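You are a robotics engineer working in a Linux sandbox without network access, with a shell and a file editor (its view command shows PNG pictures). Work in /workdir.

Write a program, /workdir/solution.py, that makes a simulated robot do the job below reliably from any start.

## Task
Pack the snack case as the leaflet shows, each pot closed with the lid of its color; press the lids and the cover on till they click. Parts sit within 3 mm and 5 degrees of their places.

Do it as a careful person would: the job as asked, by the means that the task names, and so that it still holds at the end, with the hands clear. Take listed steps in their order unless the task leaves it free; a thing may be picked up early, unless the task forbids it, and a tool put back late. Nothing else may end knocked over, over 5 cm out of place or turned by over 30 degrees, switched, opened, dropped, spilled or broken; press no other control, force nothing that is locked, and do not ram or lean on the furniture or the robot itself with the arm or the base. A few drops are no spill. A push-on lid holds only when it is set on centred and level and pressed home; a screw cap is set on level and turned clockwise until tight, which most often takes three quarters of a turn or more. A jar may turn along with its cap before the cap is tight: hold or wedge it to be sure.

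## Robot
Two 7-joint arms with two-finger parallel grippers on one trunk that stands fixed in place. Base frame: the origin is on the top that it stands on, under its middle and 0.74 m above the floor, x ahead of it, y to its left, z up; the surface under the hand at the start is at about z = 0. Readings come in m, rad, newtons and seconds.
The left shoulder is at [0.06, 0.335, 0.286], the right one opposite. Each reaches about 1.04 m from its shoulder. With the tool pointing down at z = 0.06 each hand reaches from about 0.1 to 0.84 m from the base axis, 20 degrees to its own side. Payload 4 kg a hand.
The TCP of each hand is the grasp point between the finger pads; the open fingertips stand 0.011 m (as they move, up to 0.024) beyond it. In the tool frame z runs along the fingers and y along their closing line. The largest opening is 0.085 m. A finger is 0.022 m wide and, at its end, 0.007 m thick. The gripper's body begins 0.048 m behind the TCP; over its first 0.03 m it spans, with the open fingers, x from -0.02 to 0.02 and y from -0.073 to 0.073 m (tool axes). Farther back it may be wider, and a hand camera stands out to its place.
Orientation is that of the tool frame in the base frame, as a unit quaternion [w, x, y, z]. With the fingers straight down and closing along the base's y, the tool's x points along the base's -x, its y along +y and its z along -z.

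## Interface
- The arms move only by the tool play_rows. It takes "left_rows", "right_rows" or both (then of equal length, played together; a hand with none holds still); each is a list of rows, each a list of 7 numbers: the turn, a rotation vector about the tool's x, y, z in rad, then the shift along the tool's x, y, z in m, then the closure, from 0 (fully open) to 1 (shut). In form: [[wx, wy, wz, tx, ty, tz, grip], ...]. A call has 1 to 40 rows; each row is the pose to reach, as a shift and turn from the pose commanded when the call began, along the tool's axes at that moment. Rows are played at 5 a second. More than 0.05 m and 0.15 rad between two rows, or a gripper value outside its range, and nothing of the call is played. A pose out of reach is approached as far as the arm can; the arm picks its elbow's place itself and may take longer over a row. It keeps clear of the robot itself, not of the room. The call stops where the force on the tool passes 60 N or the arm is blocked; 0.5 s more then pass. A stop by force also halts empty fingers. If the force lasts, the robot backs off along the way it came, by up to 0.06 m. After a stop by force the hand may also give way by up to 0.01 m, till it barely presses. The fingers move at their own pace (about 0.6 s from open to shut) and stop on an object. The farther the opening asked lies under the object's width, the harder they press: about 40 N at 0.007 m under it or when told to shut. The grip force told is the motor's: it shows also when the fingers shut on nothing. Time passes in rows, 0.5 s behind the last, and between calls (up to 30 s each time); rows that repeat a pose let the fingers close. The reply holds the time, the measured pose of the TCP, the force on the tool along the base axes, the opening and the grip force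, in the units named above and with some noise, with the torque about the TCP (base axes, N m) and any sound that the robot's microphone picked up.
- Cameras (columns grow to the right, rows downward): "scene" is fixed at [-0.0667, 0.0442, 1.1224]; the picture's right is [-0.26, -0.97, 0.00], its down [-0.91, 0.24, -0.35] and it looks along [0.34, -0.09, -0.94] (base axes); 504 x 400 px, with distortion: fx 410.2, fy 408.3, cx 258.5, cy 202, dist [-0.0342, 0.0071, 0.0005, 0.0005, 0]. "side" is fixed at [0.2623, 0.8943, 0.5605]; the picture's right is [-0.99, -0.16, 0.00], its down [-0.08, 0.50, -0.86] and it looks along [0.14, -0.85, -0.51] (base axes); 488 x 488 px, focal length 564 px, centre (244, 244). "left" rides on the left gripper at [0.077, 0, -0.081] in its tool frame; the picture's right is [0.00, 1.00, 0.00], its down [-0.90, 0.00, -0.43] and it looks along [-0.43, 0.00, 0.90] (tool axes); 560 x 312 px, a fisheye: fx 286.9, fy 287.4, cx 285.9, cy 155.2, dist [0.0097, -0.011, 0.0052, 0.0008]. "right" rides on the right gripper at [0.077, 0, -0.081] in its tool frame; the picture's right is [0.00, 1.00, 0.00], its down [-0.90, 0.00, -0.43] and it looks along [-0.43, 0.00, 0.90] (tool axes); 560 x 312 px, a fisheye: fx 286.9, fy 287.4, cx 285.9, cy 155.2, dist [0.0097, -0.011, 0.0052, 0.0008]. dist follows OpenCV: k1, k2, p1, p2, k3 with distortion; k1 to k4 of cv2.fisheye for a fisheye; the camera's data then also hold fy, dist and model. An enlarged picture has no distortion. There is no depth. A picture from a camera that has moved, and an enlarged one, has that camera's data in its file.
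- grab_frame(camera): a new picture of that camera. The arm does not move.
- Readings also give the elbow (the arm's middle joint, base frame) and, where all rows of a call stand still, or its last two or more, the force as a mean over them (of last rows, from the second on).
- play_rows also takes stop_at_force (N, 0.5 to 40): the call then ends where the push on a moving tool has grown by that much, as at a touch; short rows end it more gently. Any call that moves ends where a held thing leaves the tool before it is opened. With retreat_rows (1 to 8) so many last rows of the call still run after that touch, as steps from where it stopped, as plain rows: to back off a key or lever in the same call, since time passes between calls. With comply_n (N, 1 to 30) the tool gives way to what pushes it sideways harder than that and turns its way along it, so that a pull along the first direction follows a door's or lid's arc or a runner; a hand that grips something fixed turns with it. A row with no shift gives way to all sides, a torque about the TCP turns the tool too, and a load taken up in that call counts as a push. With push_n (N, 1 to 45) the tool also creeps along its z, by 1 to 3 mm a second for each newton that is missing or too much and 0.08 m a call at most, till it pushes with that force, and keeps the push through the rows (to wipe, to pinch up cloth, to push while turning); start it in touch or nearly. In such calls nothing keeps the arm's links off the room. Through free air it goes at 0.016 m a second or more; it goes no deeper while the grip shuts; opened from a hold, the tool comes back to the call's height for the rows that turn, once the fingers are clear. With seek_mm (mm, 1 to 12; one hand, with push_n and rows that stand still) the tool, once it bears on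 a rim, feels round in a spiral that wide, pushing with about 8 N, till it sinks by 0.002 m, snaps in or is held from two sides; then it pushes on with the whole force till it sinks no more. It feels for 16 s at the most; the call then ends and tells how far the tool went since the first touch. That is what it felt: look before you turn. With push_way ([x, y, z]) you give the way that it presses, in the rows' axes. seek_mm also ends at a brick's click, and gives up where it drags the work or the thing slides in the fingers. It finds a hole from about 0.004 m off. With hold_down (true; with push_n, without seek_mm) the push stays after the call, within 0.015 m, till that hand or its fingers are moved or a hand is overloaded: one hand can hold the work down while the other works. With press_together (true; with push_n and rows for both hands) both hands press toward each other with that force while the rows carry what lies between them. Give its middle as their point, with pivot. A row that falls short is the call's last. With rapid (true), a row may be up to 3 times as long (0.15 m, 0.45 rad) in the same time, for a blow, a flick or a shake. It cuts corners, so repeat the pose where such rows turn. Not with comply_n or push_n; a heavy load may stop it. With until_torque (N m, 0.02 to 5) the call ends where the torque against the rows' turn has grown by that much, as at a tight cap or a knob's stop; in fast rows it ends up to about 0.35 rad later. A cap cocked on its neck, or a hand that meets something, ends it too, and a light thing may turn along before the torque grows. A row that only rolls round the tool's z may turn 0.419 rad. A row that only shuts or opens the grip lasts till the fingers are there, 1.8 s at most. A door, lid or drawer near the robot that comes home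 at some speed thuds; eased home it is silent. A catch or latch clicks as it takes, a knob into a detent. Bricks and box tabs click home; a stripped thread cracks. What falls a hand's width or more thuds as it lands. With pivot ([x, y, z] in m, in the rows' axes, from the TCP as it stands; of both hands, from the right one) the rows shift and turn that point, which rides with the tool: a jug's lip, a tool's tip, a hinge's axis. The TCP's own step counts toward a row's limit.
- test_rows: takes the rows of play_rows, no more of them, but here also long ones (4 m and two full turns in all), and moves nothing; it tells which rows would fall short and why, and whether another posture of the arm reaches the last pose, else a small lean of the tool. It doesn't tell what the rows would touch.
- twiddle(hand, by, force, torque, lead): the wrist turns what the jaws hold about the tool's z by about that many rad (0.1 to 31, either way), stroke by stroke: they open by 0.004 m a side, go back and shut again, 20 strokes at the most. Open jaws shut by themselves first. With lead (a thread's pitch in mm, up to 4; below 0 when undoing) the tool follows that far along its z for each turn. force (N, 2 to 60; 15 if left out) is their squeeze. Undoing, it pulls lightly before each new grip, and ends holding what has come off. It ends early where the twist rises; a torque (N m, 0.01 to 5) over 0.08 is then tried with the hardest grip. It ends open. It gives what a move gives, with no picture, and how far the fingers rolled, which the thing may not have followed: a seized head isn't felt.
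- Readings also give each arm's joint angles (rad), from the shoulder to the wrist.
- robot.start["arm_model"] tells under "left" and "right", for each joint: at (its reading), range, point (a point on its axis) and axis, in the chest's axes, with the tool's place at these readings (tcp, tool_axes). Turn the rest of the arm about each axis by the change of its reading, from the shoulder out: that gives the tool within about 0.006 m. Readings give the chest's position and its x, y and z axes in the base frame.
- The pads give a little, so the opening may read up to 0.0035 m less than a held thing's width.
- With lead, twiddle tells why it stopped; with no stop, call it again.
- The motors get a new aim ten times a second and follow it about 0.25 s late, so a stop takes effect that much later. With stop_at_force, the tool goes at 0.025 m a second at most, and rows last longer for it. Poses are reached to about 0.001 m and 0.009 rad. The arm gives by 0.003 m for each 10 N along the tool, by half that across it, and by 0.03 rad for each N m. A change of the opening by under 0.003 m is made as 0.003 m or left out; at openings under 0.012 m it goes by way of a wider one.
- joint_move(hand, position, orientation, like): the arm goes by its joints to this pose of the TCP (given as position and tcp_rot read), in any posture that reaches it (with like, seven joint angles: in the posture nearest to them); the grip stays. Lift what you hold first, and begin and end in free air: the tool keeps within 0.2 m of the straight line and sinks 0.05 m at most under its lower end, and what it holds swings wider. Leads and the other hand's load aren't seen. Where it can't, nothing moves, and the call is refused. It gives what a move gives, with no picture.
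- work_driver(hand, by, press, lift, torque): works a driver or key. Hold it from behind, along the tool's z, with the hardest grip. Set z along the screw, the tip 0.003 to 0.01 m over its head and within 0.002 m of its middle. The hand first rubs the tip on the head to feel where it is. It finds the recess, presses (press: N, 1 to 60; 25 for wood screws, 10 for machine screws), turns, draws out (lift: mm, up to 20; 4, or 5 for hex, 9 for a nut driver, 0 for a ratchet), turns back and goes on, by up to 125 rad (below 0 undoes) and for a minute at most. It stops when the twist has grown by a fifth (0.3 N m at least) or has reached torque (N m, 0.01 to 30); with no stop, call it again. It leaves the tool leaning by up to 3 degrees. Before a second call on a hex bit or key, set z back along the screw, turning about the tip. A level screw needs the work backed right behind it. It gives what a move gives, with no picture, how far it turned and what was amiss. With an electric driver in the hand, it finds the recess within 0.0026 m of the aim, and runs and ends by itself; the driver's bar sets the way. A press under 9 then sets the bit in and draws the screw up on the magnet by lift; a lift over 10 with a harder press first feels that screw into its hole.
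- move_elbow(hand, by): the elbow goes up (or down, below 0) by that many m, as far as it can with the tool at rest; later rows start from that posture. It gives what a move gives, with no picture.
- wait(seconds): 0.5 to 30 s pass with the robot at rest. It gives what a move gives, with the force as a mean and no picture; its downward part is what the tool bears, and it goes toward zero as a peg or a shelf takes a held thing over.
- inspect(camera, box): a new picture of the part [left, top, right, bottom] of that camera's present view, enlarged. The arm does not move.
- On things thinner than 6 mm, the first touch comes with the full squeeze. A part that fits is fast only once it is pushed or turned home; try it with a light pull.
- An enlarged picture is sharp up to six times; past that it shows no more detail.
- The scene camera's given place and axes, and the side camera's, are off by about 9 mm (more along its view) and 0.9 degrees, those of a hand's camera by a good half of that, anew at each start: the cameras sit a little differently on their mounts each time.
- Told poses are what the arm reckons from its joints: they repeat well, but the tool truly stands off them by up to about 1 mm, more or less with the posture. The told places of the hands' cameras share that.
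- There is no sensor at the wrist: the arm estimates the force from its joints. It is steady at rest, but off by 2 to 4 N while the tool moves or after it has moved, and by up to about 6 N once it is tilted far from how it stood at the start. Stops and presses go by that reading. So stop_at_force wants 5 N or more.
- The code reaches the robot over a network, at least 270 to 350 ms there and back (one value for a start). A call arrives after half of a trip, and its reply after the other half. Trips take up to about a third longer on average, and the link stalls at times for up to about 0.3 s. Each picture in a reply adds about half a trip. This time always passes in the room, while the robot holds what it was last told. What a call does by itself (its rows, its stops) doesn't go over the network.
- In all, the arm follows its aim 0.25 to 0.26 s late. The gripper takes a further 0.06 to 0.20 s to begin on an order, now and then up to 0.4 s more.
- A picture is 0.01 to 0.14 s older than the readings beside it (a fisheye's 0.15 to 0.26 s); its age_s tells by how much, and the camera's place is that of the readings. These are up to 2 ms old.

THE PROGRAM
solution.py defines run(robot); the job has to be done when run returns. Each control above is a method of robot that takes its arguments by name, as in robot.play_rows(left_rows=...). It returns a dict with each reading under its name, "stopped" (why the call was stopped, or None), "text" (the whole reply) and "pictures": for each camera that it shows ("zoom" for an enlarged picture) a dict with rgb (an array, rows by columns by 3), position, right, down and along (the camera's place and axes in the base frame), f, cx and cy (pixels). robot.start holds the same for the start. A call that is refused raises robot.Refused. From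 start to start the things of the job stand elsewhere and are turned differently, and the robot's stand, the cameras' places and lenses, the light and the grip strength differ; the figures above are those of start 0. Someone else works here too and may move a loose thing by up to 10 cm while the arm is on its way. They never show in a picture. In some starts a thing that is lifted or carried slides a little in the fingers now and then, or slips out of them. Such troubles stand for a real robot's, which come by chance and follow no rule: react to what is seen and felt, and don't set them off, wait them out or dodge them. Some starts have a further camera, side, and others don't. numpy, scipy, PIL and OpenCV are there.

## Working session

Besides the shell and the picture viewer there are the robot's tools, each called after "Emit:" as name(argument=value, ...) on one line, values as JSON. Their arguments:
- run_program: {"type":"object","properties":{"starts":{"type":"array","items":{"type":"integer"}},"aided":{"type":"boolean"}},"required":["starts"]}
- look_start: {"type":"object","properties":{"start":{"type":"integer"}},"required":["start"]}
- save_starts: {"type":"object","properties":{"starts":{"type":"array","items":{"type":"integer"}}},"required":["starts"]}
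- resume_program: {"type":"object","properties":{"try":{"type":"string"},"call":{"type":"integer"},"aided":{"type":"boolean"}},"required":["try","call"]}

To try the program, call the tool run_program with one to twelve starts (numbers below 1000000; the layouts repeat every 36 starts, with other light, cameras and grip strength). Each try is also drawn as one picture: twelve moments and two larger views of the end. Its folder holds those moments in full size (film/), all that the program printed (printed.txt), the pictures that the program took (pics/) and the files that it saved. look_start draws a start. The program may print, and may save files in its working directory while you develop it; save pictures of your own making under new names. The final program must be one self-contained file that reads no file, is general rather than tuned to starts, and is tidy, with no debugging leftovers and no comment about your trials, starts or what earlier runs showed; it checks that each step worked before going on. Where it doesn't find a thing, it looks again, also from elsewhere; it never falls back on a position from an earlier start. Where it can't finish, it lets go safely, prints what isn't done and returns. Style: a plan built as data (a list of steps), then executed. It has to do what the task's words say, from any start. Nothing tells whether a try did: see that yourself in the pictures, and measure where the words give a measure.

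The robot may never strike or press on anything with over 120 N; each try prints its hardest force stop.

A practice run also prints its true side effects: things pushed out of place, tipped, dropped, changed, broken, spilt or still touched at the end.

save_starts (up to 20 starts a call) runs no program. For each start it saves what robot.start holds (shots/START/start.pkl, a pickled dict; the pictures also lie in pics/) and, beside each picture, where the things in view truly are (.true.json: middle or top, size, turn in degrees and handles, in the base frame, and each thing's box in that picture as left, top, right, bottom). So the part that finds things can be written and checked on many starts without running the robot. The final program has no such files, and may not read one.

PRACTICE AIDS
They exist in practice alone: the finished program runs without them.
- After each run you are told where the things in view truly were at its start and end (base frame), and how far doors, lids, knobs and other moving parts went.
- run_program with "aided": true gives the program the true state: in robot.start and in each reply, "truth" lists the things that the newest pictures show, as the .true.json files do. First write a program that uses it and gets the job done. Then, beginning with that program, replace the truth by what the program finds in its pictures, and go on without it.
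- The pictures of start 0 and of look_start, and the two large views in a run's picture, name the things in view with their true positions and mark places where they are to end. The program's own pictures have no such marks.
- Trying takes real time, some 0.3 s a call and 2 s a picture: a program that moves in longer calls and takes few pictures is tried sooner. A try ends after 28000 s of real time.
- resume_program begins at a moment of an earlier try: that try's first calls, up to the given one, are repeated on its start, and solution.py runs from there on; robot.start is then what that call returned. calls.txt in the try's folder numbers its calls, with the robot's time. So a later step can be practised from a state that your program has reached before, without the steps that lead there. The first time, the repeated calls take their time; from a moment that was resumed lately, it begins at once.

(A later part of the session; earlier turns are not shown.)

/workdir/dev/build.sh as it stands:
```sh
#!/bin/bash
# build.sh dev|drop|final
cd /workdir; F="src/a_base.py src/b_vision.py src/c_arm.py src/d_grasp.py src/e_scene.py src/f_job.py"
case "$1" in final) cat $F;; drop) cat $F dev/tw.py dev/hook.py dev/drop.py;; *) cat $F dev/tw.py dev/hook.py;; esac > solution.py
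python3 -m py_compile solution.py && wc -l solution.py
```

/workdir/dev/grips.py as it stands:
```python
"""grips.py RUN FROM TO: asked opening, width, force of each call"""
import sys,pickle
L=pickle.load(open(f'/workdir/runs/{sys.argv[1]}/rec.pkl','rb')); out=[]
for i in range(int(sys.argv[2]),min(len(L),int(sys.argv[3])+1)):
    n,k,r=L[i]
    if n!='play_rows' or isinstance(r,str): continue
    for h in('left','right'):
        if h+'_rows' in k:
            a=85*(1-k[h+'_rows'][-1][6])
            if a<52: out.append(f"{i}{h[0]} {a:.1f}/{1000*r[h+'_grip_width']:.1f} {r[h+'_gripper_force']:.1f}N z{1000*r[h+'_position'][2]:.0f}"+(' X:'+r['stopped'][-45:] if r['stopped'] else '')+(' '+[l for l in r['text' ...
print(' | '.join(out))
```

View /workdir/runs/053_start153/film.png

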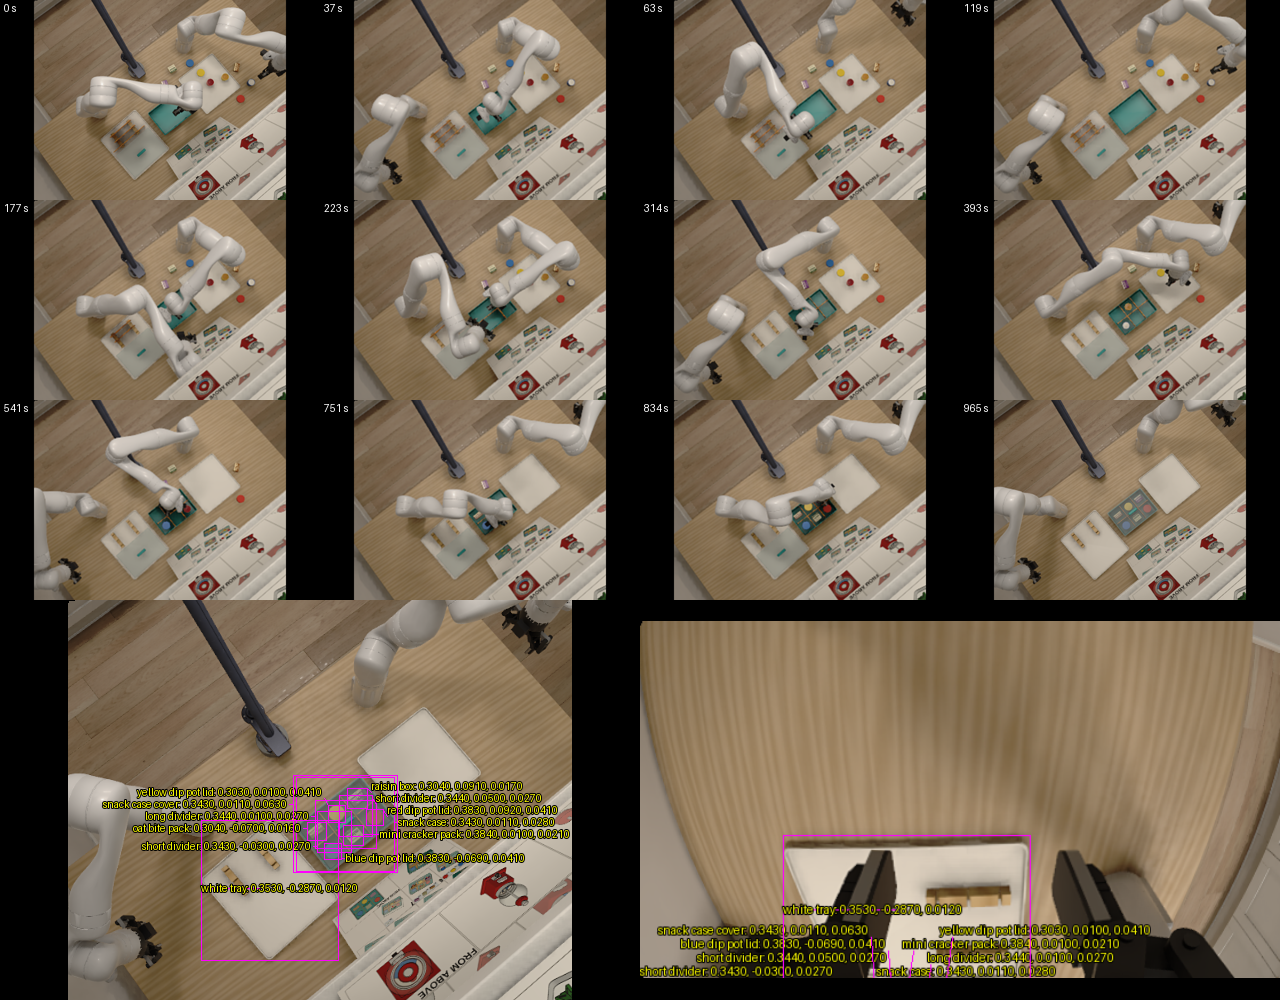

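```bash
cd /workdir && sed -n 150,375p src/c_arm.py
```

```text
class Arm:
    """One arm: its readings, and checked moves of its tool."""

    def __init__(self, robot, hand):
        self.robot, self.hand = robot, hand
        self.reply = robot.start
        self.aim = self.tool
        self.trail = []             # the last rows played with the load in the fingers
        self.opening = min(self.width, FULL_OPENING)
        self.load = None
        self.grip = None            # the load's pose in the tool frame
        self.span = None            # the load's width between the fingers
        self.clicks = 0
        self.camera = inverse(self.tool) @ camera_pose(robot.start["pictures"][hand])
        self.mount = np.eye(4)      # how far the camera sits off its told place
        self.gains = np.ones(3)
        self.side = np.sign(SHOULDERS[hand][1])
        self.rest = tool_pose(RESTS[hand], -self.side * math.pi / 2)

    def read(self, name):
        return self.reply[f"{self.hand}_{name}"]

    @property
    def tool(self):
        w, x, y, z = self.read("tcp_rot")
        return pose(self.read("position"), Rotation.from_quat([x, y, z, w]).as_rotvec())

    @property
    def width(self):
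        return self.read("grip_width")

    @property
    def twist(self):
        """The twist as `posture` has it, on the turn that the last joint is on."""
        joint = self.read("joint angles")[6]
        rough = math.pi - self.side * joint
        return rough + wrap(posture(self.hand, [self.tool])[1][0] - rough)

    @property
    def held(self):
        """Where the load is."""
        return self.tool @ self.grip

    def feels_load(self):
        """Whether the load keeps the fingers apart."""
        least = FAINT_GRIP if self.load.brittle else FIRM_GRIP
        return self.read("gripper_force") > least and 0.001 < self.width < self.span + 0.003

    def holds(self):
        """Whether the load is still there; where a light grip is not felt, the camera tells."""
        if self.feels_load() or not self.load.brittle:
            return self.feels_load()
        sighting = refit(self.load, self.look(), self.held, SLIDES, [], self.tool[:3, :3])
        return sighting.score > SURE and sighting.points > 60

    def check_hold(self):
        if self.load and not self.holds():
            raise Setback("it has slipped out")

    def picture(self, zoom=False):
        """A picture from the hand's camera, its place made to agree with the tool's reading."""
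        if zoom:
            picture = self.robot.inspect(camera=self.hand, box=ZOOM_BOX)["pictures"]["zoom"]
        else:
            picture = self.robot.grab_frame(camera=self.hand)["pictures"][self.hand]
        told = camera_pose(picture) @ inverse(self.camera)
        return {**picture, "position": picture["position"] + (self.tool - told)[:3, 3]}

    def look(self, zoom=False):
        return View(self.picture(zoom), self.mount, self.gains, finger_blocks(self.tool, self.width))

    def blocks(self):
        """What the hand hides from the other one's camera."""
        return finger_blocks(self.tool, self.width) + body_blocks(self.tool)

    def solids(self):
        """The room that the other arm has to leave to this hand, its forearm and its load."""
        tcp, camera, wrist = apply(self.tool, [(0, 0, 0), self.camera[:3, 3], (0, 0, -WRIST_TO_TCP)])
        spots = [(tcp, 0.085), (camera, 0.055)]
        spots += [(spot, 0.08) for spot in np.linspace(wrist, self.read("elbow"), 4)[:3]]
        solids = [prism(*spot[:2], radius=radius, top=TALL) for spot, radius in spots]
        return solids if self.load is None else np.vstack([solids, solids_of(self.load, self.held)])

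    def rows(self, tools):
        """Tool poses as rows, with the turn running on past half a circle."""
        closure = float(np.clip(1 - self.opening / FULL_OPENING, 0, 1))
        rows, last = [], np.zeros(3)
        for relative in inverse(self.aim) @ np.asarray(tools):
            turn = turn_of(relative)
            last = min(turn, turn - 2 * math.pi * unit(turn), key=lambda way: np.linalg.norm(way - last))
            rows.append([*last.tolist(), *relative[:3, 3].tolist(), closure])
        return {f"{self.hand}_rows": rows}

    def play(self, tools, **options):
        """Play tool poses as rows, 40 to a call; tells whether all of them were played."""
        for first in range(0, len(tools), 40):
            part, carrying = tools[first:first + 40], self.load and self.feels_load()
            self.reply = self.robot.play_rows(**self.rows(part), **options)
            self.aim = self.tool
            if carrying:
                reached = np.argmin([np.linalg.norm(row - self.tool) for row in part])
                self.trail = [*self.trail, *part[:reached + 1]][-LOSS_DELAY:]
            self.clicks += "snap" in self.reply["text"]
            if self.reply["stopped"] or "out of reach" in self.reply["text"]:
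                return False
            error = inverse(self.tool) @ part[-1]
            if np.linalg.norm(error[:3, 3]) < 0.002 and "push_n" not in options:
                self.aim = self.tool @ pose(error[:3, 3] / 2, turn_of(error) / 2)
        return True

    def unwind(self):
        """Bring a shoulder that is bent backward round to its usual side, where its first joint has room."""
        joints = np.array(self.read("joint angles"))
        if joints[1] < 0:
            joints[:3] = wrap(joints[:3] * (1, -1, 1) + (math.pi, 0, math.pi))
            with contextlib.suppress(self.robot.Refused):
                self.reply = self.robot.joint_move(hand=self.hand, position=self.read("position"),
                                                   orientation=self.read("tcp_rot"), like=joints.tolist())
                self.aim = self.tool

    def can_follow(self, path):
        """Ask the robot whether it could follow a path from where it is."""
        rows = paced([self.tool, *path], 0.06, 0.35)
        picks = np.unique(np.linspace(0, len(rows) - 1, 40).round().astype(int))
        try:
            reply = self.robot.test_rows(**self.rows([rows[index] for index in picks]))
        except self.robot.Refused:
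            return False
        return "fall short" not in reply["text"]

    def routes(self, goal, solids):
        """Clear paths in reach, swinging about the shoulder; the plainest first."""
        start, twist, balls = self.tool, self.twist, self.balls()
        (yaw, lean), (goal_yaw, goal_lean) = tool_angles(start), tool_angles(goal)
        end_twist = posture(self.hand, [goal])[1][0]
        heading = [math.atan2(*(apply(end, [[0, 0, -WRIST_TO_TCP]])[0] - SHOULDERS[self.hand])[1::-1])
                   for end in (start, goal)]
        rough = end_twist - twist + heading[1] - heading[0]
        turn = rough + wrap(goal_yaw - yaw - rough)
        shares = np.linspace(0, 1, 21)
        shoulder = SHOULDERS[self.hand] * (1, 1, 0)
        spokes = [complex(*(end[:2, 3] - shoulder[:2])) for end in (start, goal)]
        arc = np.interp(shares, (0, 1), np.abs(spokes)) * np.exp(1j * np.interp(shares, (0, 1), np.angle(spokes)))
        aside = 1j * np.exp(1j * np.angle(spokes[1] - spokes[0])) * np.sin(math.pi * shares)
        top = max(start[2, 3], goal[2, 3])
        shapes = sorted(itertools.product((0, 0.05, 0.11, 0.18), (0, 0.06, -0.06, 0.13, -0.13, 0.22, -0.22)),
                        key=lambda shape: 2 * shape[0] + abs(shape[1]))
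        at_ends = gaps_between(balls, [start, goal], solids).min(1) - 0.001
        at_ends[solids[:, 6] == TALL] -= 0.5 * np.maximum(-at_ends[solids[:, 6] == TALL], 0)
        needs = np.minimum(np.where(solids[:, 7], LEAFLET_GAP, TRAVEL_GAP), at_ends)
        least = min(0.0, posture(self.hand, [start])[0][0] - 0.002)
        timings = np.clip([shares, 2 * shares - 1, 2 * shares], 0, 1)     # turning on the way, late or early
        for timing, (lift, bulge), level in itertools.product(timings, shapes, (False, True)):
            if lift and not level:
                continue
            track = arc + bulge * aside
            heights = np.interp(shares, (0, 1), [top + lift if level else end[2, 3] for end in (start, goal)])
            path = [tool_pose(shoulder + place, yaw + share * turn, lean + share * (goal_lean - lean))
                    for share, place in zip(timing, np.c_[track.real, track.imag, heights])] + [goal]
            spare, twists = posture(self.hand, [start, *path])
            twists = np.unwrap(twists)
            twists += twist - twists[0]
            inside = max(math.pi - DEAD_TWIST, abs(twist - math.pi) + 0.1)
            if (spare.min() >= least and np.abs(twists - math.pi).max() <= inside
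                    and np.all(gaps_between(balls, path, solids).min(1) >= needs)):
                yield path

    def balls(self):
        balls = hand_balls(max(self.opening, self.width))
        return balls if self.load is None else np.vstack([balls, load_balls(self.load, self.grip)])

    def route(self, goal, solids, then=()):
        """A path to the goal that the robot confirms, with the poses `then` after it; or None."""
        for path in itertools.islice(self.routes(goal, solids), 4):
            if self.can_follow([*path, *then]):
                return path
        return None

    def follow(self, path):
        step, turn = (0.045, 0.14) if self.load is None else (0.03, 0.12)
        arrived = self.play(paced([self.tool, *path], step, turn, eased=True) + [path[-1]])
        self.check_hold()
        if not arrived:
            raise Setback(f"the {self.hand} arm was held up on its way")

    def travel(self, goal, solids):
        path = self.route(goal, solids)
        if path is None:
            raise Setback(f"the {self.hand} arm has no clear way")
        self.follow(path)

    def glide(self, goal, step=0.02, **options):
        """Go straight to the goal; tells whether the tool got there."""
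        return self.play(paced([self.tool, goal], step, 0.1), **options)

    def settle(self, goal):
        """Take up what the joints left of the way to the goal."""
        for _ in range(3):
            if same_pose(self.tool, goal, 0.0004, 0.004):
                break
            self.play(paced([self.tool, goal], 0.01, 0.05) + [goal])

    def set_opening(self, opening):
        self.opening = opening
        self.play([self.tool] * 2)

    def clasp(self, thing, grip):
        """Close the fingers on a thing, and open them again unless they hold it; tells whether they do."""
        opening = self.opening
        self.load, self.grip, self.trail = thing, flattened(thing, grip), [self.tool]
        self.grip[1, 3] -= apply(self.grip, [grip_middle(thing)])[0, 1]
        self.span = width_in(thing, self.grip)
        for squeeze in LIGHT_SQUEEZES if thing.brittle else [STYLES[thing.kind].squeeze]:
            self.set_opening(max(0, self.span - squeeze))
            if self.feels_load() and self.read("gripper_force") > LIGHT_GRIP:
                return True
            self.set_opening(opening)
        self.load = None
        return False

    def release(self, gap):
        self.load = None
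        self.set_opening(self.span + 2 * gap)
```

```bash
cd /workdir && dev/build.sh dev && cat dev/hook.py | head -70; cat dev/log.sh; awk '$2>225 && $2<330' runs/053_start153/calls.txt | tr '\n' ';'
```

```text
2303 solution.py


# ======== development hooks ========
import json,time,sys,pickle,traceback
_real_run=run
class _Rec:
    def __init__(s,robot): s.r=robot; s.start=robot.start; s.Refused=robot.Refused; s.log=[('start',{},s.strip(robot.start))]; s.T=robot.start.get('truth',[]); s.t=0; s.n=0
    def strip(s,r):
        r=dict(r); r['pictures']={k:{a:b for a,b in p.items() if a!='rgb'} for k,p in r.get('pictures',{}).items()}; return r
    def __getattr__(s,name):
        def call(**k):
            s.n+=1
            try: r=getattr(s.r,name)(**k)
            except s.Refused as e: s.log.append((name,k,str(e))); print('   refused',name,str(e)[:150]); raise
            s.log.append((name,k,s.strip(r))); s.t=r.get('t',s.t)
            if name in('grab_frame','inspect'): s.T=r.get('truth',[])
            ex=[l[:110] for l in r['text'].split('\n') if l.startswith(('stopped','heard')) or 'out of reach' in l]
            if 'push_n' in k: h='left' if 'left_rows' in k else 'right'; ex.append(f"push {k['push_n']} {r[h+'_wrist_force']} {np.round(1000*np.array(r[h+'_position']),1)}")
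            if ex and name!='test_rows': print(f'   [{s.n}]',' | '.join(ex).replace('the force on the tool changed by as much as was asked','touch')[:100])
            return r
        return call
def _true(th,near):
    c=[o for o in REC.T if TRUE_NAMES.get(o['name']) is th or (o['name']=='short divider' and th in SHORT_DIVIDERS)]
    if not c: return None
    o=min(c,key=lambda o:distance(true_pose(o,th),near)); return true_pose(o,th),o
def _cmp(th,w,rel=None):
    t=_true(th,w)
    if t is None: return 'unseen'
    T=t[0]; c=_true(CASE,w)
    if rel is not None and c: T=rel@inverse(c[0])@T
    d=1000*(middle_of(th,w)-middle_of(th,T)); y=0 if is_round(th) else math.degrees(wrap(yaw_of(w)-yaw_of(T),math.pi))
    return f"{'!!' if np.linalg.norm(d)>2.6 else ''}e({d[0]:.1f},{d[1]:.1f},{d[2]:.1f},{y:.1f}) tilt {math.degrees(tilt_of(w)):.0f}/{t[1]['tilt']}"
_fit=fit; SC=[]
def fit(*a,**k):
    s=_fit(*a,**k); SC.append(f'{a[0].kind[:2]}{100*s.score:.0f}/{s.points}')
    if FITHOOK: FITHOOK(s,*a,**k)
    return s
FITHOOK=None
def _wrap(cls,name,after,before=None):
    f=getattr(cls,name)
    def g(self,*a,**k):
        if before: print(f'[{REC.n}] {REC.t:.0f}s',before(self,*a,**k))
        if after: SC.clear()
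        r=f(self,*a,**k)
        if after: print(f'  [{REC.n}] {name}',after(self,r,*a,**k),' '.join(SC[-7:]))
        return r
    setattr(cls,name,g)
_wrap(Packer,'carry_out',None,lambda s,st:'== '+st.thing.name)
_wrap(Packer,'set_aside',None,lambda s,a:'!! set_aside')
_wrap(Packer,'look_closely',None,lambda s,t:'!! look_closely '+t.name+' '+' '.join(SC[-2:]))
_wrap(Scene,'examine',lambda s,r,th,*a,**k:(SC.clear(),f"!! {th.name} {r} "+(f"{np.round(s.world[th][:3,3],3)} "+_cmp(th,s.world[th]) if r else ''))[1])
_wrap(Scene,'search',None,lambda s,t,*a:'!! search '+t.name)
_wrap(Packer,'nudge',None,lambda s,t:'!! nudge')
_wrap(Packer,'make_room',None,lambda s,t:'!! nudge make_room')
_wrap(Packer,'hand_over',lambda s,r,g,st:f"holder {s.holder() and s.holder().hand}",lambda s,g,st:f'!! hand_over {g.hand} tilt {tilt_of(g.grip):.2f}')
_wrap(Packer,'pass_load',lambda s,r,g,t,grip:f"{r} widths {g.width} {t.width}")
_wrap(Packer,'clear_hands',None,lambda s:'== end')
_wrap(Packer,'press',lambda s,r,st:'')
_wrap(Packer,'regroup',None,lambda s:'!! regroup '+' '.join(SC[-5:]))
_wrap(Packer,'review',None,lambda s,st:'== review')
_wrap(Scene,'spot',lambda s,r,th,*a,**k:(SC.sort(key=lambda x:-int(x[2:].split('/')[0])),SC.__delitem__(slice(2,None)),f"{th.name} {r and np.round(s.world[th][:3,3],3)}")[2])
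_wrap(Scene,'aim_camera',lambda s,r,arm,*a,**k:f"{r} {arm.hand} {np.round(arm.tool[:3,3],2)} {np.round(tool_angles(arm.tool),2)}")
_wrap(Packer,'approach',lambda s,r,st:f"{r[0].hand} {np.round(tool_angles(r[0].tool),2)} {np.round(1000*inverse(r[1])[:3,3])}")
_wrap(Scene,'measure',lambda s,r,th,*a:_cmp(th,s.world[th]))
_wrap(Packer,'measure_load',lambda s,r,arm,st,*a,**k:"%.1f %.1f "%tuple(1000*np.array(stray(st.thing,arm.held,s.seat(st))))+_cmp(arm.load,arm.held,s.world[CASE]))
_wrap(Packer,'has_settled',lambda s,r,arm,st:("ok " if r else "!! no ")+"%.1f %.1f "%tuple(1000*np.array(stray(st.thing,arm.held,s.seat(st))))+('' if STYLES[st.thing.kind].watched else _cmp(arm.load,arm.held,s.world[CASE])))
_wrap(Packer,'check',lambda s,r,arm,st:("stray %.1f %.1f "%tuple(1000*np.array(stray(st.thing,s.world[st.thing],s.seat(st)))) if st.support in s.world else '')+_cmp(st.thing,s.world[st.thing],s.world[CASE]))
def run(robot):
    global REC
    REC=_Rec(robot); t=time.time(); old=sys.stdout; np.set_printoptions(suppress=True)
#!/bin/bash
# log.sh RUN [N]
grep -E '^[a-z].*: |!! (DROP|set_aside|search|nudge|hand_over|look_closely|no )|examine|Stopped|pass_load' /workdir/runs/$1/out.txt | cut -c1-125 | sed 's/ \+/ /g' | tail -${2:-30}
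109 228.8 s play_rows;110 229.3 s test_rows;111 233.4 s play_rows;112 234.1 s test_rows;113 235.1 s play_rows;114 235.8 s test_rows;115 236.2 s test_rows;116 236.6 s test_rows;117 238.7 s play_rows;118 239.4 s test_rows;119 245.5 s play_rows;120 246.0 s grab_frame;121 250.1 s play_rows;122 250.5 s grab_frame;123 251.9 s play_rows;124 254.0 s play_rows;125 254.4 s test_rows;126 258.9 s play_rows;127 259.9 s test_rows;128 263.7 s play_rows;129 264.1 s grab_frame;130 264.8 s inspect;131 267.6 s play_rows;132 268.8 s play_rows;133 269.3 s grab_frame;134 270.0 s inspect;135 275.4 s play_rows;136 277.0 s play_rows;137 278.7 s play_rows;138 279.2 s grab_frame;139 284.4 s test_rows;140 284.8 s test_rows;141 288.8 s play_rows;142 289.3 s test_rows;143 295.5 s play_rows;144 295.9 s grab_frame;145 299.9 s play_rows;146 300.3 s grab_frame;147 301.9 s play_rows;148 303.6 s play_rows;149 304.1 s test_rows;150 309.9 s play_rows;151 310.3 s grab_frame;152 314.4 s play_rows;153 315.8 s play_rows;154 317.1 s play_rows;155 318.4 s play_rows;156 320.4 s play_rows;157 320.9 s grab_frame;158 322.5 s play_rows;159 323.8 s play_rows;160 325.1 s play_rows;161 326.8 s play_rows;162 328.5 s play_rows;163 328.9 s grab_frame;
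```

Emit:
run_program(starts=[153,147], aided=true)

```text
start 153: the program ran to its end; ended at 770 s after 409 calls; force stops 0; side effects: none; picture: runs/054_start153/film.png
truly, at the start (base frame, m): snack case middle [0.343, 0.011, 0.028], turned -90.0 degrees; long divider middle [0.308, -0.29, 0.03], turned -87.0 degrees; short divider middle [0.268, -0.292, 0.03], turned -87.0 degrees; short divider middle [0.228, -0.294, 0.03], turned -87.0 degrees; red dip pot middle [0.345, 0.305, 0.023], turned -90.0 degrees; yellow dip pot middle [0.376, 0.398, 0.023], turned -170.0 degrees; blue dip pot middle [0.502, 0.504, 0.018], turned -146.0 degrees; raisin box middle [0.181, 0.083, 0.011], turned -19.0 degrees; mini cracker pack middle [0.132, 0.179, 0.015], turned 82.0 degrees; oat bite pack middle [0.374, 0.502, 0.01], turned -53.0 degrees; red dip pot lid middle [0.541, 0.393, 0.006], turned 77.0 degrees; yellow dip pot lid middle [0.26, 0.305, 0.011], turned 90.0 degrees; blue dip pot lid middle [0.169, 0.293, 0.006], turned 53.0 degrees; snack case cover middle [0.417, -0.284, 0.02], turned -87.0 degrees; leaflet middle [0.64, 0.012, 0.133], turned -90.0 degrees; white tray middle [0.345, 0.305, 0.006], turned -90.0 degrees
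truly, at the end (base frame, m): snack case middle [0.343, 0.01, 0.028], turned -90.0 degrees; long divider middle [0.342, 0.01, 0.027], turned -90.0 degrees; short divider middle [0.343, 0.051, 0.027], turned 180.0 degrees; short divider middle [0.342, -0.03, 0.027], turned 180.0 degrees; red dip pot middle [0.383, 0.091, 0.024], turned -120.0 degrees; yellow dip pot middle [0.303, 0.01, 0.024], turned 84.0 degrees; blue dip pot middle [0.382, -0.071, 0.024], turned 169.0 degrees; raisin box middle [0.302, 0.091, 0.017], turned -90.0 degrees; mini cracker pack middle [0.383, 0.011, 0.021], turned -90.0 degrees; oat bite pack middle [0.301, -0.07, 0.016], turned -90.0 degrees; red dip pot lid middle [0.383, 0.091, 0.041], turned 122.0 degrees; yellow dip pot lid middle [0.303, 0.01, 0.041], turned -121.0 degrees; blue dip pot lid middle [0.382, -0.071, 0.041], turned -22.0 degrees; snack case cover middle [0.343, 0.01, 0.063], turned -90.0 degrees; white tray middle [0.353, -0.287, 0.012], turned -87.0 degrees
 real 786

start 147: the program ran to its end; ended at 868 s after 475 calls; force stops 0; side effects: none; picture: runs/054_start147/film.png
truly, at the start (base frame, m): snack case middle [0.355, -0.04, 0.028], turned -90.0 degrees; long divider middle [0.303, -0.33, 0.03], turned -87.0 degrees; short divider middle [0.263, -0.332, 0.03], turned -87.0 degrees; short divider middle [0.223, -0.334, 0.03], turned -87.0 degrees; red dip pot middle [0.365, 0.25, 0.023], turned -88.0 degrees; yellow dip pot middle [0.102, 0.139, 0.018], turned 2.0 degrees; blue dip pot middle [0.362, 0.335, 0.023], turned -88.0 degrees; raisin box middle [0.48, 0.206, 0.016], turned 101.0 degrees; mini cracker pack middle [0.23, -0.004, 0.015], turned 96.0 degrees;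 oat bite pack middle [0.483, 0.438, 0.01], turned 158.0 degrees; red dip pot lid middle [0.337, 0.438, 0.006], turned 22.0 degrees; yellow dip pot lid middle [0.254, 0.356, 0.011], turned -136.0 degrees; blue dip pot lid middle [0.335, 0.174, 0.011], turned 127.0 degrees; snack case cover middle [0.411, -0.323, 0.02], turned -87.0 degrees; leaflet middle [0.641, -0.079, 0.133], turned -91.0 degrees; white tray middle [0.365, 0.25, 0.006], turned -88.0 degrees
truly, at the end (base frame, m): snack case middle [0.355, -0.04, 0.028], turned -90.0 degrees; long divider middle [0.355, -0.04, 0.027], turned -90.0 degrees; short divider middle [0.355, -0.08, 0.027], turned 180.0 degrees; short divider middle [0.355, 0.0, 0.027], turned 180.0 degrees; red dip pot middle [0.395, 0.041, 0.024], turned -133.0 degrees; yellow dip pot middle [0.315, -0.041, 0.024], turned -13.0 degrees; blue dip pot middle [0.395, -0.12, 0.024], turned -14.0 degrees; raisin box middle [0.314, 0.04, 0.017], turned -90.0 degrees; mini cracker pack middle [0.395, -0.04, 0.021], turned -90.0 degrees; oat bite pack middle [0.314, -0.121, 0.016], turned -90.0 degrees; red dip pot lid middle [0.395, 0.041, 0.041], turned -8.0 degrees; yellow dip pot lid middle [0.315, -0.041, 0.041], turned 146.0 degrees; blue dip pot lid middle [0.395, -0.12, 0.041], turned -128.0 degrees; snack case cover middle [0.355, -0.04, 0.063], turned -90.0 degrees; white tray middle [0.348, -0.327, 0.012], turned -87.0 degrees
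 real 863
```

```bash
cd /workdir && cat > solution.py <<'E'
def run(robot):
    print(robot.start["text"][:1500])
E
awk '$2>200 && $2<240' runs/053_start153/calls.txt | tr '\n' ';'; bash dev/log.sh 054_start147 20;  bash dev/log.sh 054_start153 20
```

```text
92 200.2 s play_rows;93 201.2 s test_rows;94 205.5 s play_rows;95 205.9 s grab_frame;96 206.5 s inspect;97 209.2 s play_rows;98 210.6 s play_rows;99 211.8 s play_rows;100 213.2 s play_rows;101 213.6 s grab_frame;102 214.2 s inspect;103 219.4 s play_rows;104 221.0 s play_rows;105 222.7 s play_rows;106 223.1 s grab_frame;107 223.9 s test_rows;108 224.4 s test_rows;109 228.8 s play_rows;110 229.3 s test_rows;111 233.4 s play_rows;112 234.1 s test_rows;113 235.1 s play_rows;114 235.8 s test_rows;115 236.2 s test_rows;116 236.6 s test_rows;117 238.7 s play_rows;118 239.4 s test_rows;yellow lid: the yellow lid is not where it was
 [250] examine !! yellow lid True [0.254 0.356 0.005] e(-0.2,0.2,-0.5,0.0) tilt 0/0 
yellow lid: the yellow lid is not where it was
 [273] examine !! yellow lid True [0.254 0.356 0.005] e(-0.2,0.1,-0.5,0.0) tilt 0/0 
[51] 92s !! search blue pot
[54] 103s !! search oat bite pack
second short divider: the left arm was held up on its way
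```

Emit:
resume_program(try="053_start153", call=111)

```text
start 153: the program ran to its end; ended at 234 s after 0 calls; force stops 0; side effects: none; picture: runs/055_start153/film.png
truly, at the start (base frame, m): snack case middle [0.343, 0.011, 0.028], turned -90.0 degrees; long divider middle [0.308, -0.29, 0.03], turned -87.0 degrees; short divider middle [0.268, -0.292, 0.03], turned -87.0 degrees; short divider middle [0.228, -0.294, 0.03], turned -87.0 degrees; red dip pot middle [0.345, 0.305, 0.023], turned -90.0 degrees; yellow dip pot middle [0.376, 0.398, 0.023], turned -170.0 degrees; blue dip pot middle [0.502, 0.504, 0.018], turned -146.0 degrees; raisin box middle [0.181, 0.083, 0.011], turned -19.0 degrees; mini cracker pack middle [0.132, 0.179, 0.015], turned 82.0 degrees; oat bite pack middle [0.374, 0.502, 0.01], turned -53.0 degrees; red dip pot lid middle [0.541, 0.393, 0.006], turned 77.0 degrees; yellow dip pot lid middle [0.26, 0.305, 0.011], turned 90.0 degrees; blue dip pot lid middle [0.169, 0.293, 0.006], turned 53.0 degrees; snack case cover middle [0.417, -0.284, 0.02], turned -87.0 degrees; leaflet middle [0.64, 0.012, 0.133], turned -90.0 degrees; white tray middle [0.345, 0.305, 0.006], turned -90.0 degrees
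truly, at the end (base frame, m): snack case middle [0.343, 0.011, 0.028], turned -90.0 degrees; long divider middle [0.343, 0.01, 0.027], turned -90.0 degrees; short divider middle [0.343, 0.05, 0.027], turned 180.0 degrees; short divider middle [0.228, -0.294, 0.03], turned -87.0 degrees; red dip pot middle [0.345, 0.305, 0.023], turned -90.0 degrees; yellow dip pot middle [0.376, 0.398, 0.023], turned -170.0 degrees; blue dip pot middle [0.502, 0.504, 0.018], turned -146.0 degrees; raisin box middle [0.181, 0.083, 0.011], turned -19.0 degrees; mini cracker pack middle [0.132, 0.179, 0.015], turned 82.0 degrees; oat bite pack middle [0.374, 0.502, 0.01], turned -53.0 degrees; red dip pot lid middle [0.541, 0.393, 0.006], turned 77.0 degrees; yellow dip pot lid middle [0.26, 0.305, 0.011], turned 90.0 degrees; blue dip pot lid middle [0.169, 0.293, 0.006], turned 53.0 degrees; snack case cover middle [0.417, -0.284, 0.02], turned -87.0 degrees; white tray middle [0.353, -0.287, 0.012], turned -87.0 degrees
t: 233.4
left_position: [0.2323, -0.3087, 0.1259]
left_tcp_rot: [-0.001, 0.717, -0.697, -0.003]
left_wrist_force: [-0.2, -2.4, -1.2]
left_torque: [0.36, 0.04, -0.13]
left_grip_width: 0.0187
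left_gripper_force: 0.1
left_joint angles: [1.073, 1.122, -0.794, 0.771, 0.703, 1.445, -0.054]
left_elbow: [0.246, 0.0021, 0.472]
left hand out of reach, approached as far as the arm can: row 15 (row 15: the arm would meet the other arm; short by 0.006 m and 0.017 rad)
right_position: [0.2688, -0.5693, 0.2501]
right_tcp_rot: [-0.001, -0.707, 0.708, 0.0]
right_wrist_force: [0.4, 0.8, 4.9]
right_torque: [-0.05, 0.1, -0.03]
right_grip_width: 0.0851
right_gripper_force: 0.0
right_joint angles: [0.384, 0.365, 1.614, 1.988, -0.391, 1.196, -0.188]
right_elbow: [0.209, -0.283, 0.6771]
left joints allow a turn about the tool's z of: [3.142, -1.396]
chest position: [-0.0, 0.0001, 0.2857]
chest axes: [[1.0, 0.0, 0.0], [0.0, 1.0, 0.0], [0.0, 0.0, 1.0]]
```

```bash
cd /workdir && cp dev/final_053.py solution.py && awk '/== yellow lid/,/== red lid/' runs/054_start147/out.txt | cut -c1-170; cat dev/pics.py | head -30; cat dev/calls.py
```

```text
[229] 428s == yellow lid
  [231] approach right [-1.05  0.09] [-1.  2. 30.] 
  [232] measure e(-0.6,0.3,-0.5,0.0) tilt 0/0 li37/96 li37/96
  [234] measure e(-0.4,0.0,-0.5,0.0) tilt 0/0 li38/95 li38/95
yellow lid: the yellow lid is not where it was
[237] 443s !! regroup li38/95 li38/95
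  [243] aim_camera True left [0.27 0.39 0.14] [-2.1  -0.35] 
  [246] aim_camera True left [0.28 0.33 0.14] [ 2.36 -0.35] 
  [249] aim_camera True left [0.28 0.37 0.14] [0.52 0.25] 
  [250] examine !! yellow lid True [0.254 0.356 0.005] e(-0.2,0.2,-0.5,0.0) tilt 0/0 
  [255] approach right [-1.83  0.09] [ 0.  2. 30.] 
  [256] measure e(-0.6,0.5,-0.5,0.0) tilt 0/0 li40/96 li40/96
  [258] measure e(-0.5,0.5,-0.5,0.0) tilt 0/0 li39/96 li39/96
yellow lid: the yellow lid is not where it was
[261] 494s !! regroup li39/96 li39/96
  [266] aim_camera True left [0.27 0.39 0.14] [-2.1  -0.35] 
  [269] aim_camera True left [0.28 0.33 0.14] [ 2.35 -0.35] 
  [272] aim_camera True left [0.28 0.37 0.14] [0.53 0.25] 
  [273] examine !! yellow lid True [0.254 0.356 0.005] e(-0.2,0.1,-0.5,0.0) tilt 0/0 
  [278] approach right [-2.62  0.09] [ 2.  1. 30.] 
  [279] measure e(-0.6,0.6,-0.5,0.0) tilt 0/0 li33/96 li33/96
  [281] measure e(-0.6,0.3,-0.5,0.0) tilt 0/0 li37/96 li37/96
  [286] measure_load 0.6 59.0 e(-0.4,0.3,0.5,0.0) tilt 0/0 ca61/283 ca61/283 po40/48 po40/48 li32/89 li31/89
  [291] measure_load 0.5 11.7 e(-0.1,1.1,0.2,0.0) tilt 0/0 li35/89 li33/89
  [293] has_settled ok 0.4 2.0 e(0.6,0.4,0.5,0.0) tilt 0/0 li35/89 li34/91
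  [296] measure e(0.1,1.0,0.5,0.0) tilt 0/0 li32/96 li32/96
  [296] check stray 0.4 2.0 e(0.5,0.4,0.5,0.0) tilt 0/0 li32/96 li32/96
   [300] push 15 [-1.2, -1.2, 15.0] [315.6 -39.7  71. ]
   [301] push 25 [-1.4, -1.6, 24.2] [315.7 -39.7  70.9]
   [302] heard: snap | push 35 [-3.4, -3.8, 37.8] [315.6 -40.   69.6]
  [305] measure e(-0.4,0.8,-0.5,0.0) tilt 0/0 li35/96 li35/96
  [305] check e(-0.0,0.4,-0.5,0.0) tilt 0/0 li35/96 li35/96
  [305] press  li35/96 li35/96
[305] 572s == red lid
"""pics.py RUN CALL... [RUN CALL...]: montage of the pictures of these calls (or the next ones that have a picture)"""
from rp import *
def pic_files(run):
    R=Replay(run,0); k=0; out={}
    for i,(n,_,r) in enumerate(R.L):
        if i and isinstance(r,dict) and r.get('pictures'): out[i]=R.files[k]; k+=1
    return out
if __name__=='__main__':
    ims=[]
    for c in sys.argv[1:]:
        if '_' in c: P=pic_files(c); continue
        c=min(k for k in P if k>=int(c))
        im=cv2.resize(cv2.imread(P[c]),(420,234),interpolation=cv2.INTER_AREA); cv2.putText(im,str(c),(4,14),0,0.5,(0,0,255),1); ims.append(im)
    mont(ims,3,'view/m.png')
"""calls.py RUN FROM TO"""
import sys,pickle,numpy as np
from scipy.spatial.transform import Rotation as R
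np.set_printoptions(suppress=True,precision=3)
L=pickle.load(open(f'/workdir/runs/{sys.argv[1]}/rec.pkl','rb'))
for i in range(int(sys.argv[2]),min(len(L),int(sys.argv[3])+1)):
    n,k,r=L[i]
    if isinstance(r,str): print(i,n,r[:100]); continue
    if n=='test_rows': print(i,'test',r['text'][:110].replace('\n',' ')); continue
    if n not in('play_rows','start'): print(i,n); continue
    for h in('left','right'):
        if h+'_rows' in k or n=='start':
            w,x,y,z=r[h+'_tcp_rot']; T=R.from_quat([x,y,z,w]).as_matrix()
            print(i,h[0],len(k.get(h+'_rows',[])),np.array(r[h+'_position']),'yaw %.2f lean %.2f'%(np.arctan2(-T[0,1],T[1,1]),np.arctan2(T[2,0],-T[2,2])),'w',r[h+'_grip_width'],'F',r[h+'_wrist_force'],(r.get('stopped') or '')[:70].replace('stopped in ','').replace('the force on the tool',''))
```

```bash
cd /workdir && python3 dev/calls.py 054_start147 231 237; python3 dev/calls.py 054_start147 256 261; python3 dev/calls.py 054_start147 279 284; python3 dev/grips.py 054_start147 233 237;  python3 dev/grips.py 054_start147 257 261; python3 dev/grips.py 054_start147 280 284; grep -n "FIRM_GRIP\|LIGHT_GRIP\|FAINT_GRIP" src/c_arm.py | head; cd dev; python3 pics.py 054_start147 232 234 256 258 279 281
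```

```text
231 r 16 [0.255 0.355 0.108] yaw -1.05 lean 0.09 w 0.0569 F [-0.5, -1.2, 1.0] 
232 grab_frame
233 r 8 [0.255 0.354 0.035] yaw -1.05 lean 0.08 w 0.0569 F [1.3, -0.1, 2.4] 
234 grab_frame
235 r 2 [0.255 0.356 0.039] yaw -1.05 lean 0.09 w 0.0408 F [0.7, 1.0, 4.7] 
236 r 2 [0.255 0.355 0.039] yaw -1.05 lean 0.08 w 0.0569 F [1.4, 0.6, 0.5] 
237 r 4 [0.253 0.354 0.106] yaw -1.05 lean 0.08 w 0.0569 F [-0.5, 0.1, 0.7] 
256 grab_frame
257 r 8 [0.253 0.355 0.036] yaw -1.83 lean 0.08 w 0.0569 F [1.1, -1.1, 0.7] 
258 grab_frame
259 r 2 [0.254 0.356 0.039] yaw -1.83 lean 0.09 w 0.0408 F [0.2, 0.1, 3.1] 
260 r 2 [0.253 0.355 0.036] yaw -1.83 lean 0.09 w 0.0569 F [0.6, 0.2, -1.5] 
261 r 4 [0.254 0.355 0.111] yaw -1.84 lean 0.08 w 0.0569 F [1.5, -0.6, -0.3] 
279 grab_frame
280 r 8 [0.252 0.356 0.035] yaw -2.61 lean 0.09 w 0.0569 F [1.4, -0.1, 0.3] 
281 grab_frame
282 r 2 [0.252 0.356 0.035] yaw -2.61 lean 0.09 w 0.0487 F [1.4, 0.1, 0.7] 
283 r 5 [0.251 0.356 0.125] yaw -2.61 lean 0.09 w 0.0487 F [0.8, -1.1, -0.6] 
284 test every row is in reach
235r 41.0/40.8 0.5N z39
259r 41.0/40.8 0.0N z39
282r 41.0/48.7 27.2N z35 | 283r 41.0/48.7 27.5N z125
146:FAINT_GRIP, LIGHT_GRIP, FIRM_GRIP = 0.25, 0.85, 1.5         # newtons
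196:        least = FAINT_GRIP if self.load.brittle else FIRM_GRIP
365:            if self.feels_load() and self.read("gripper_force") > LIGHT_GRIP:
```

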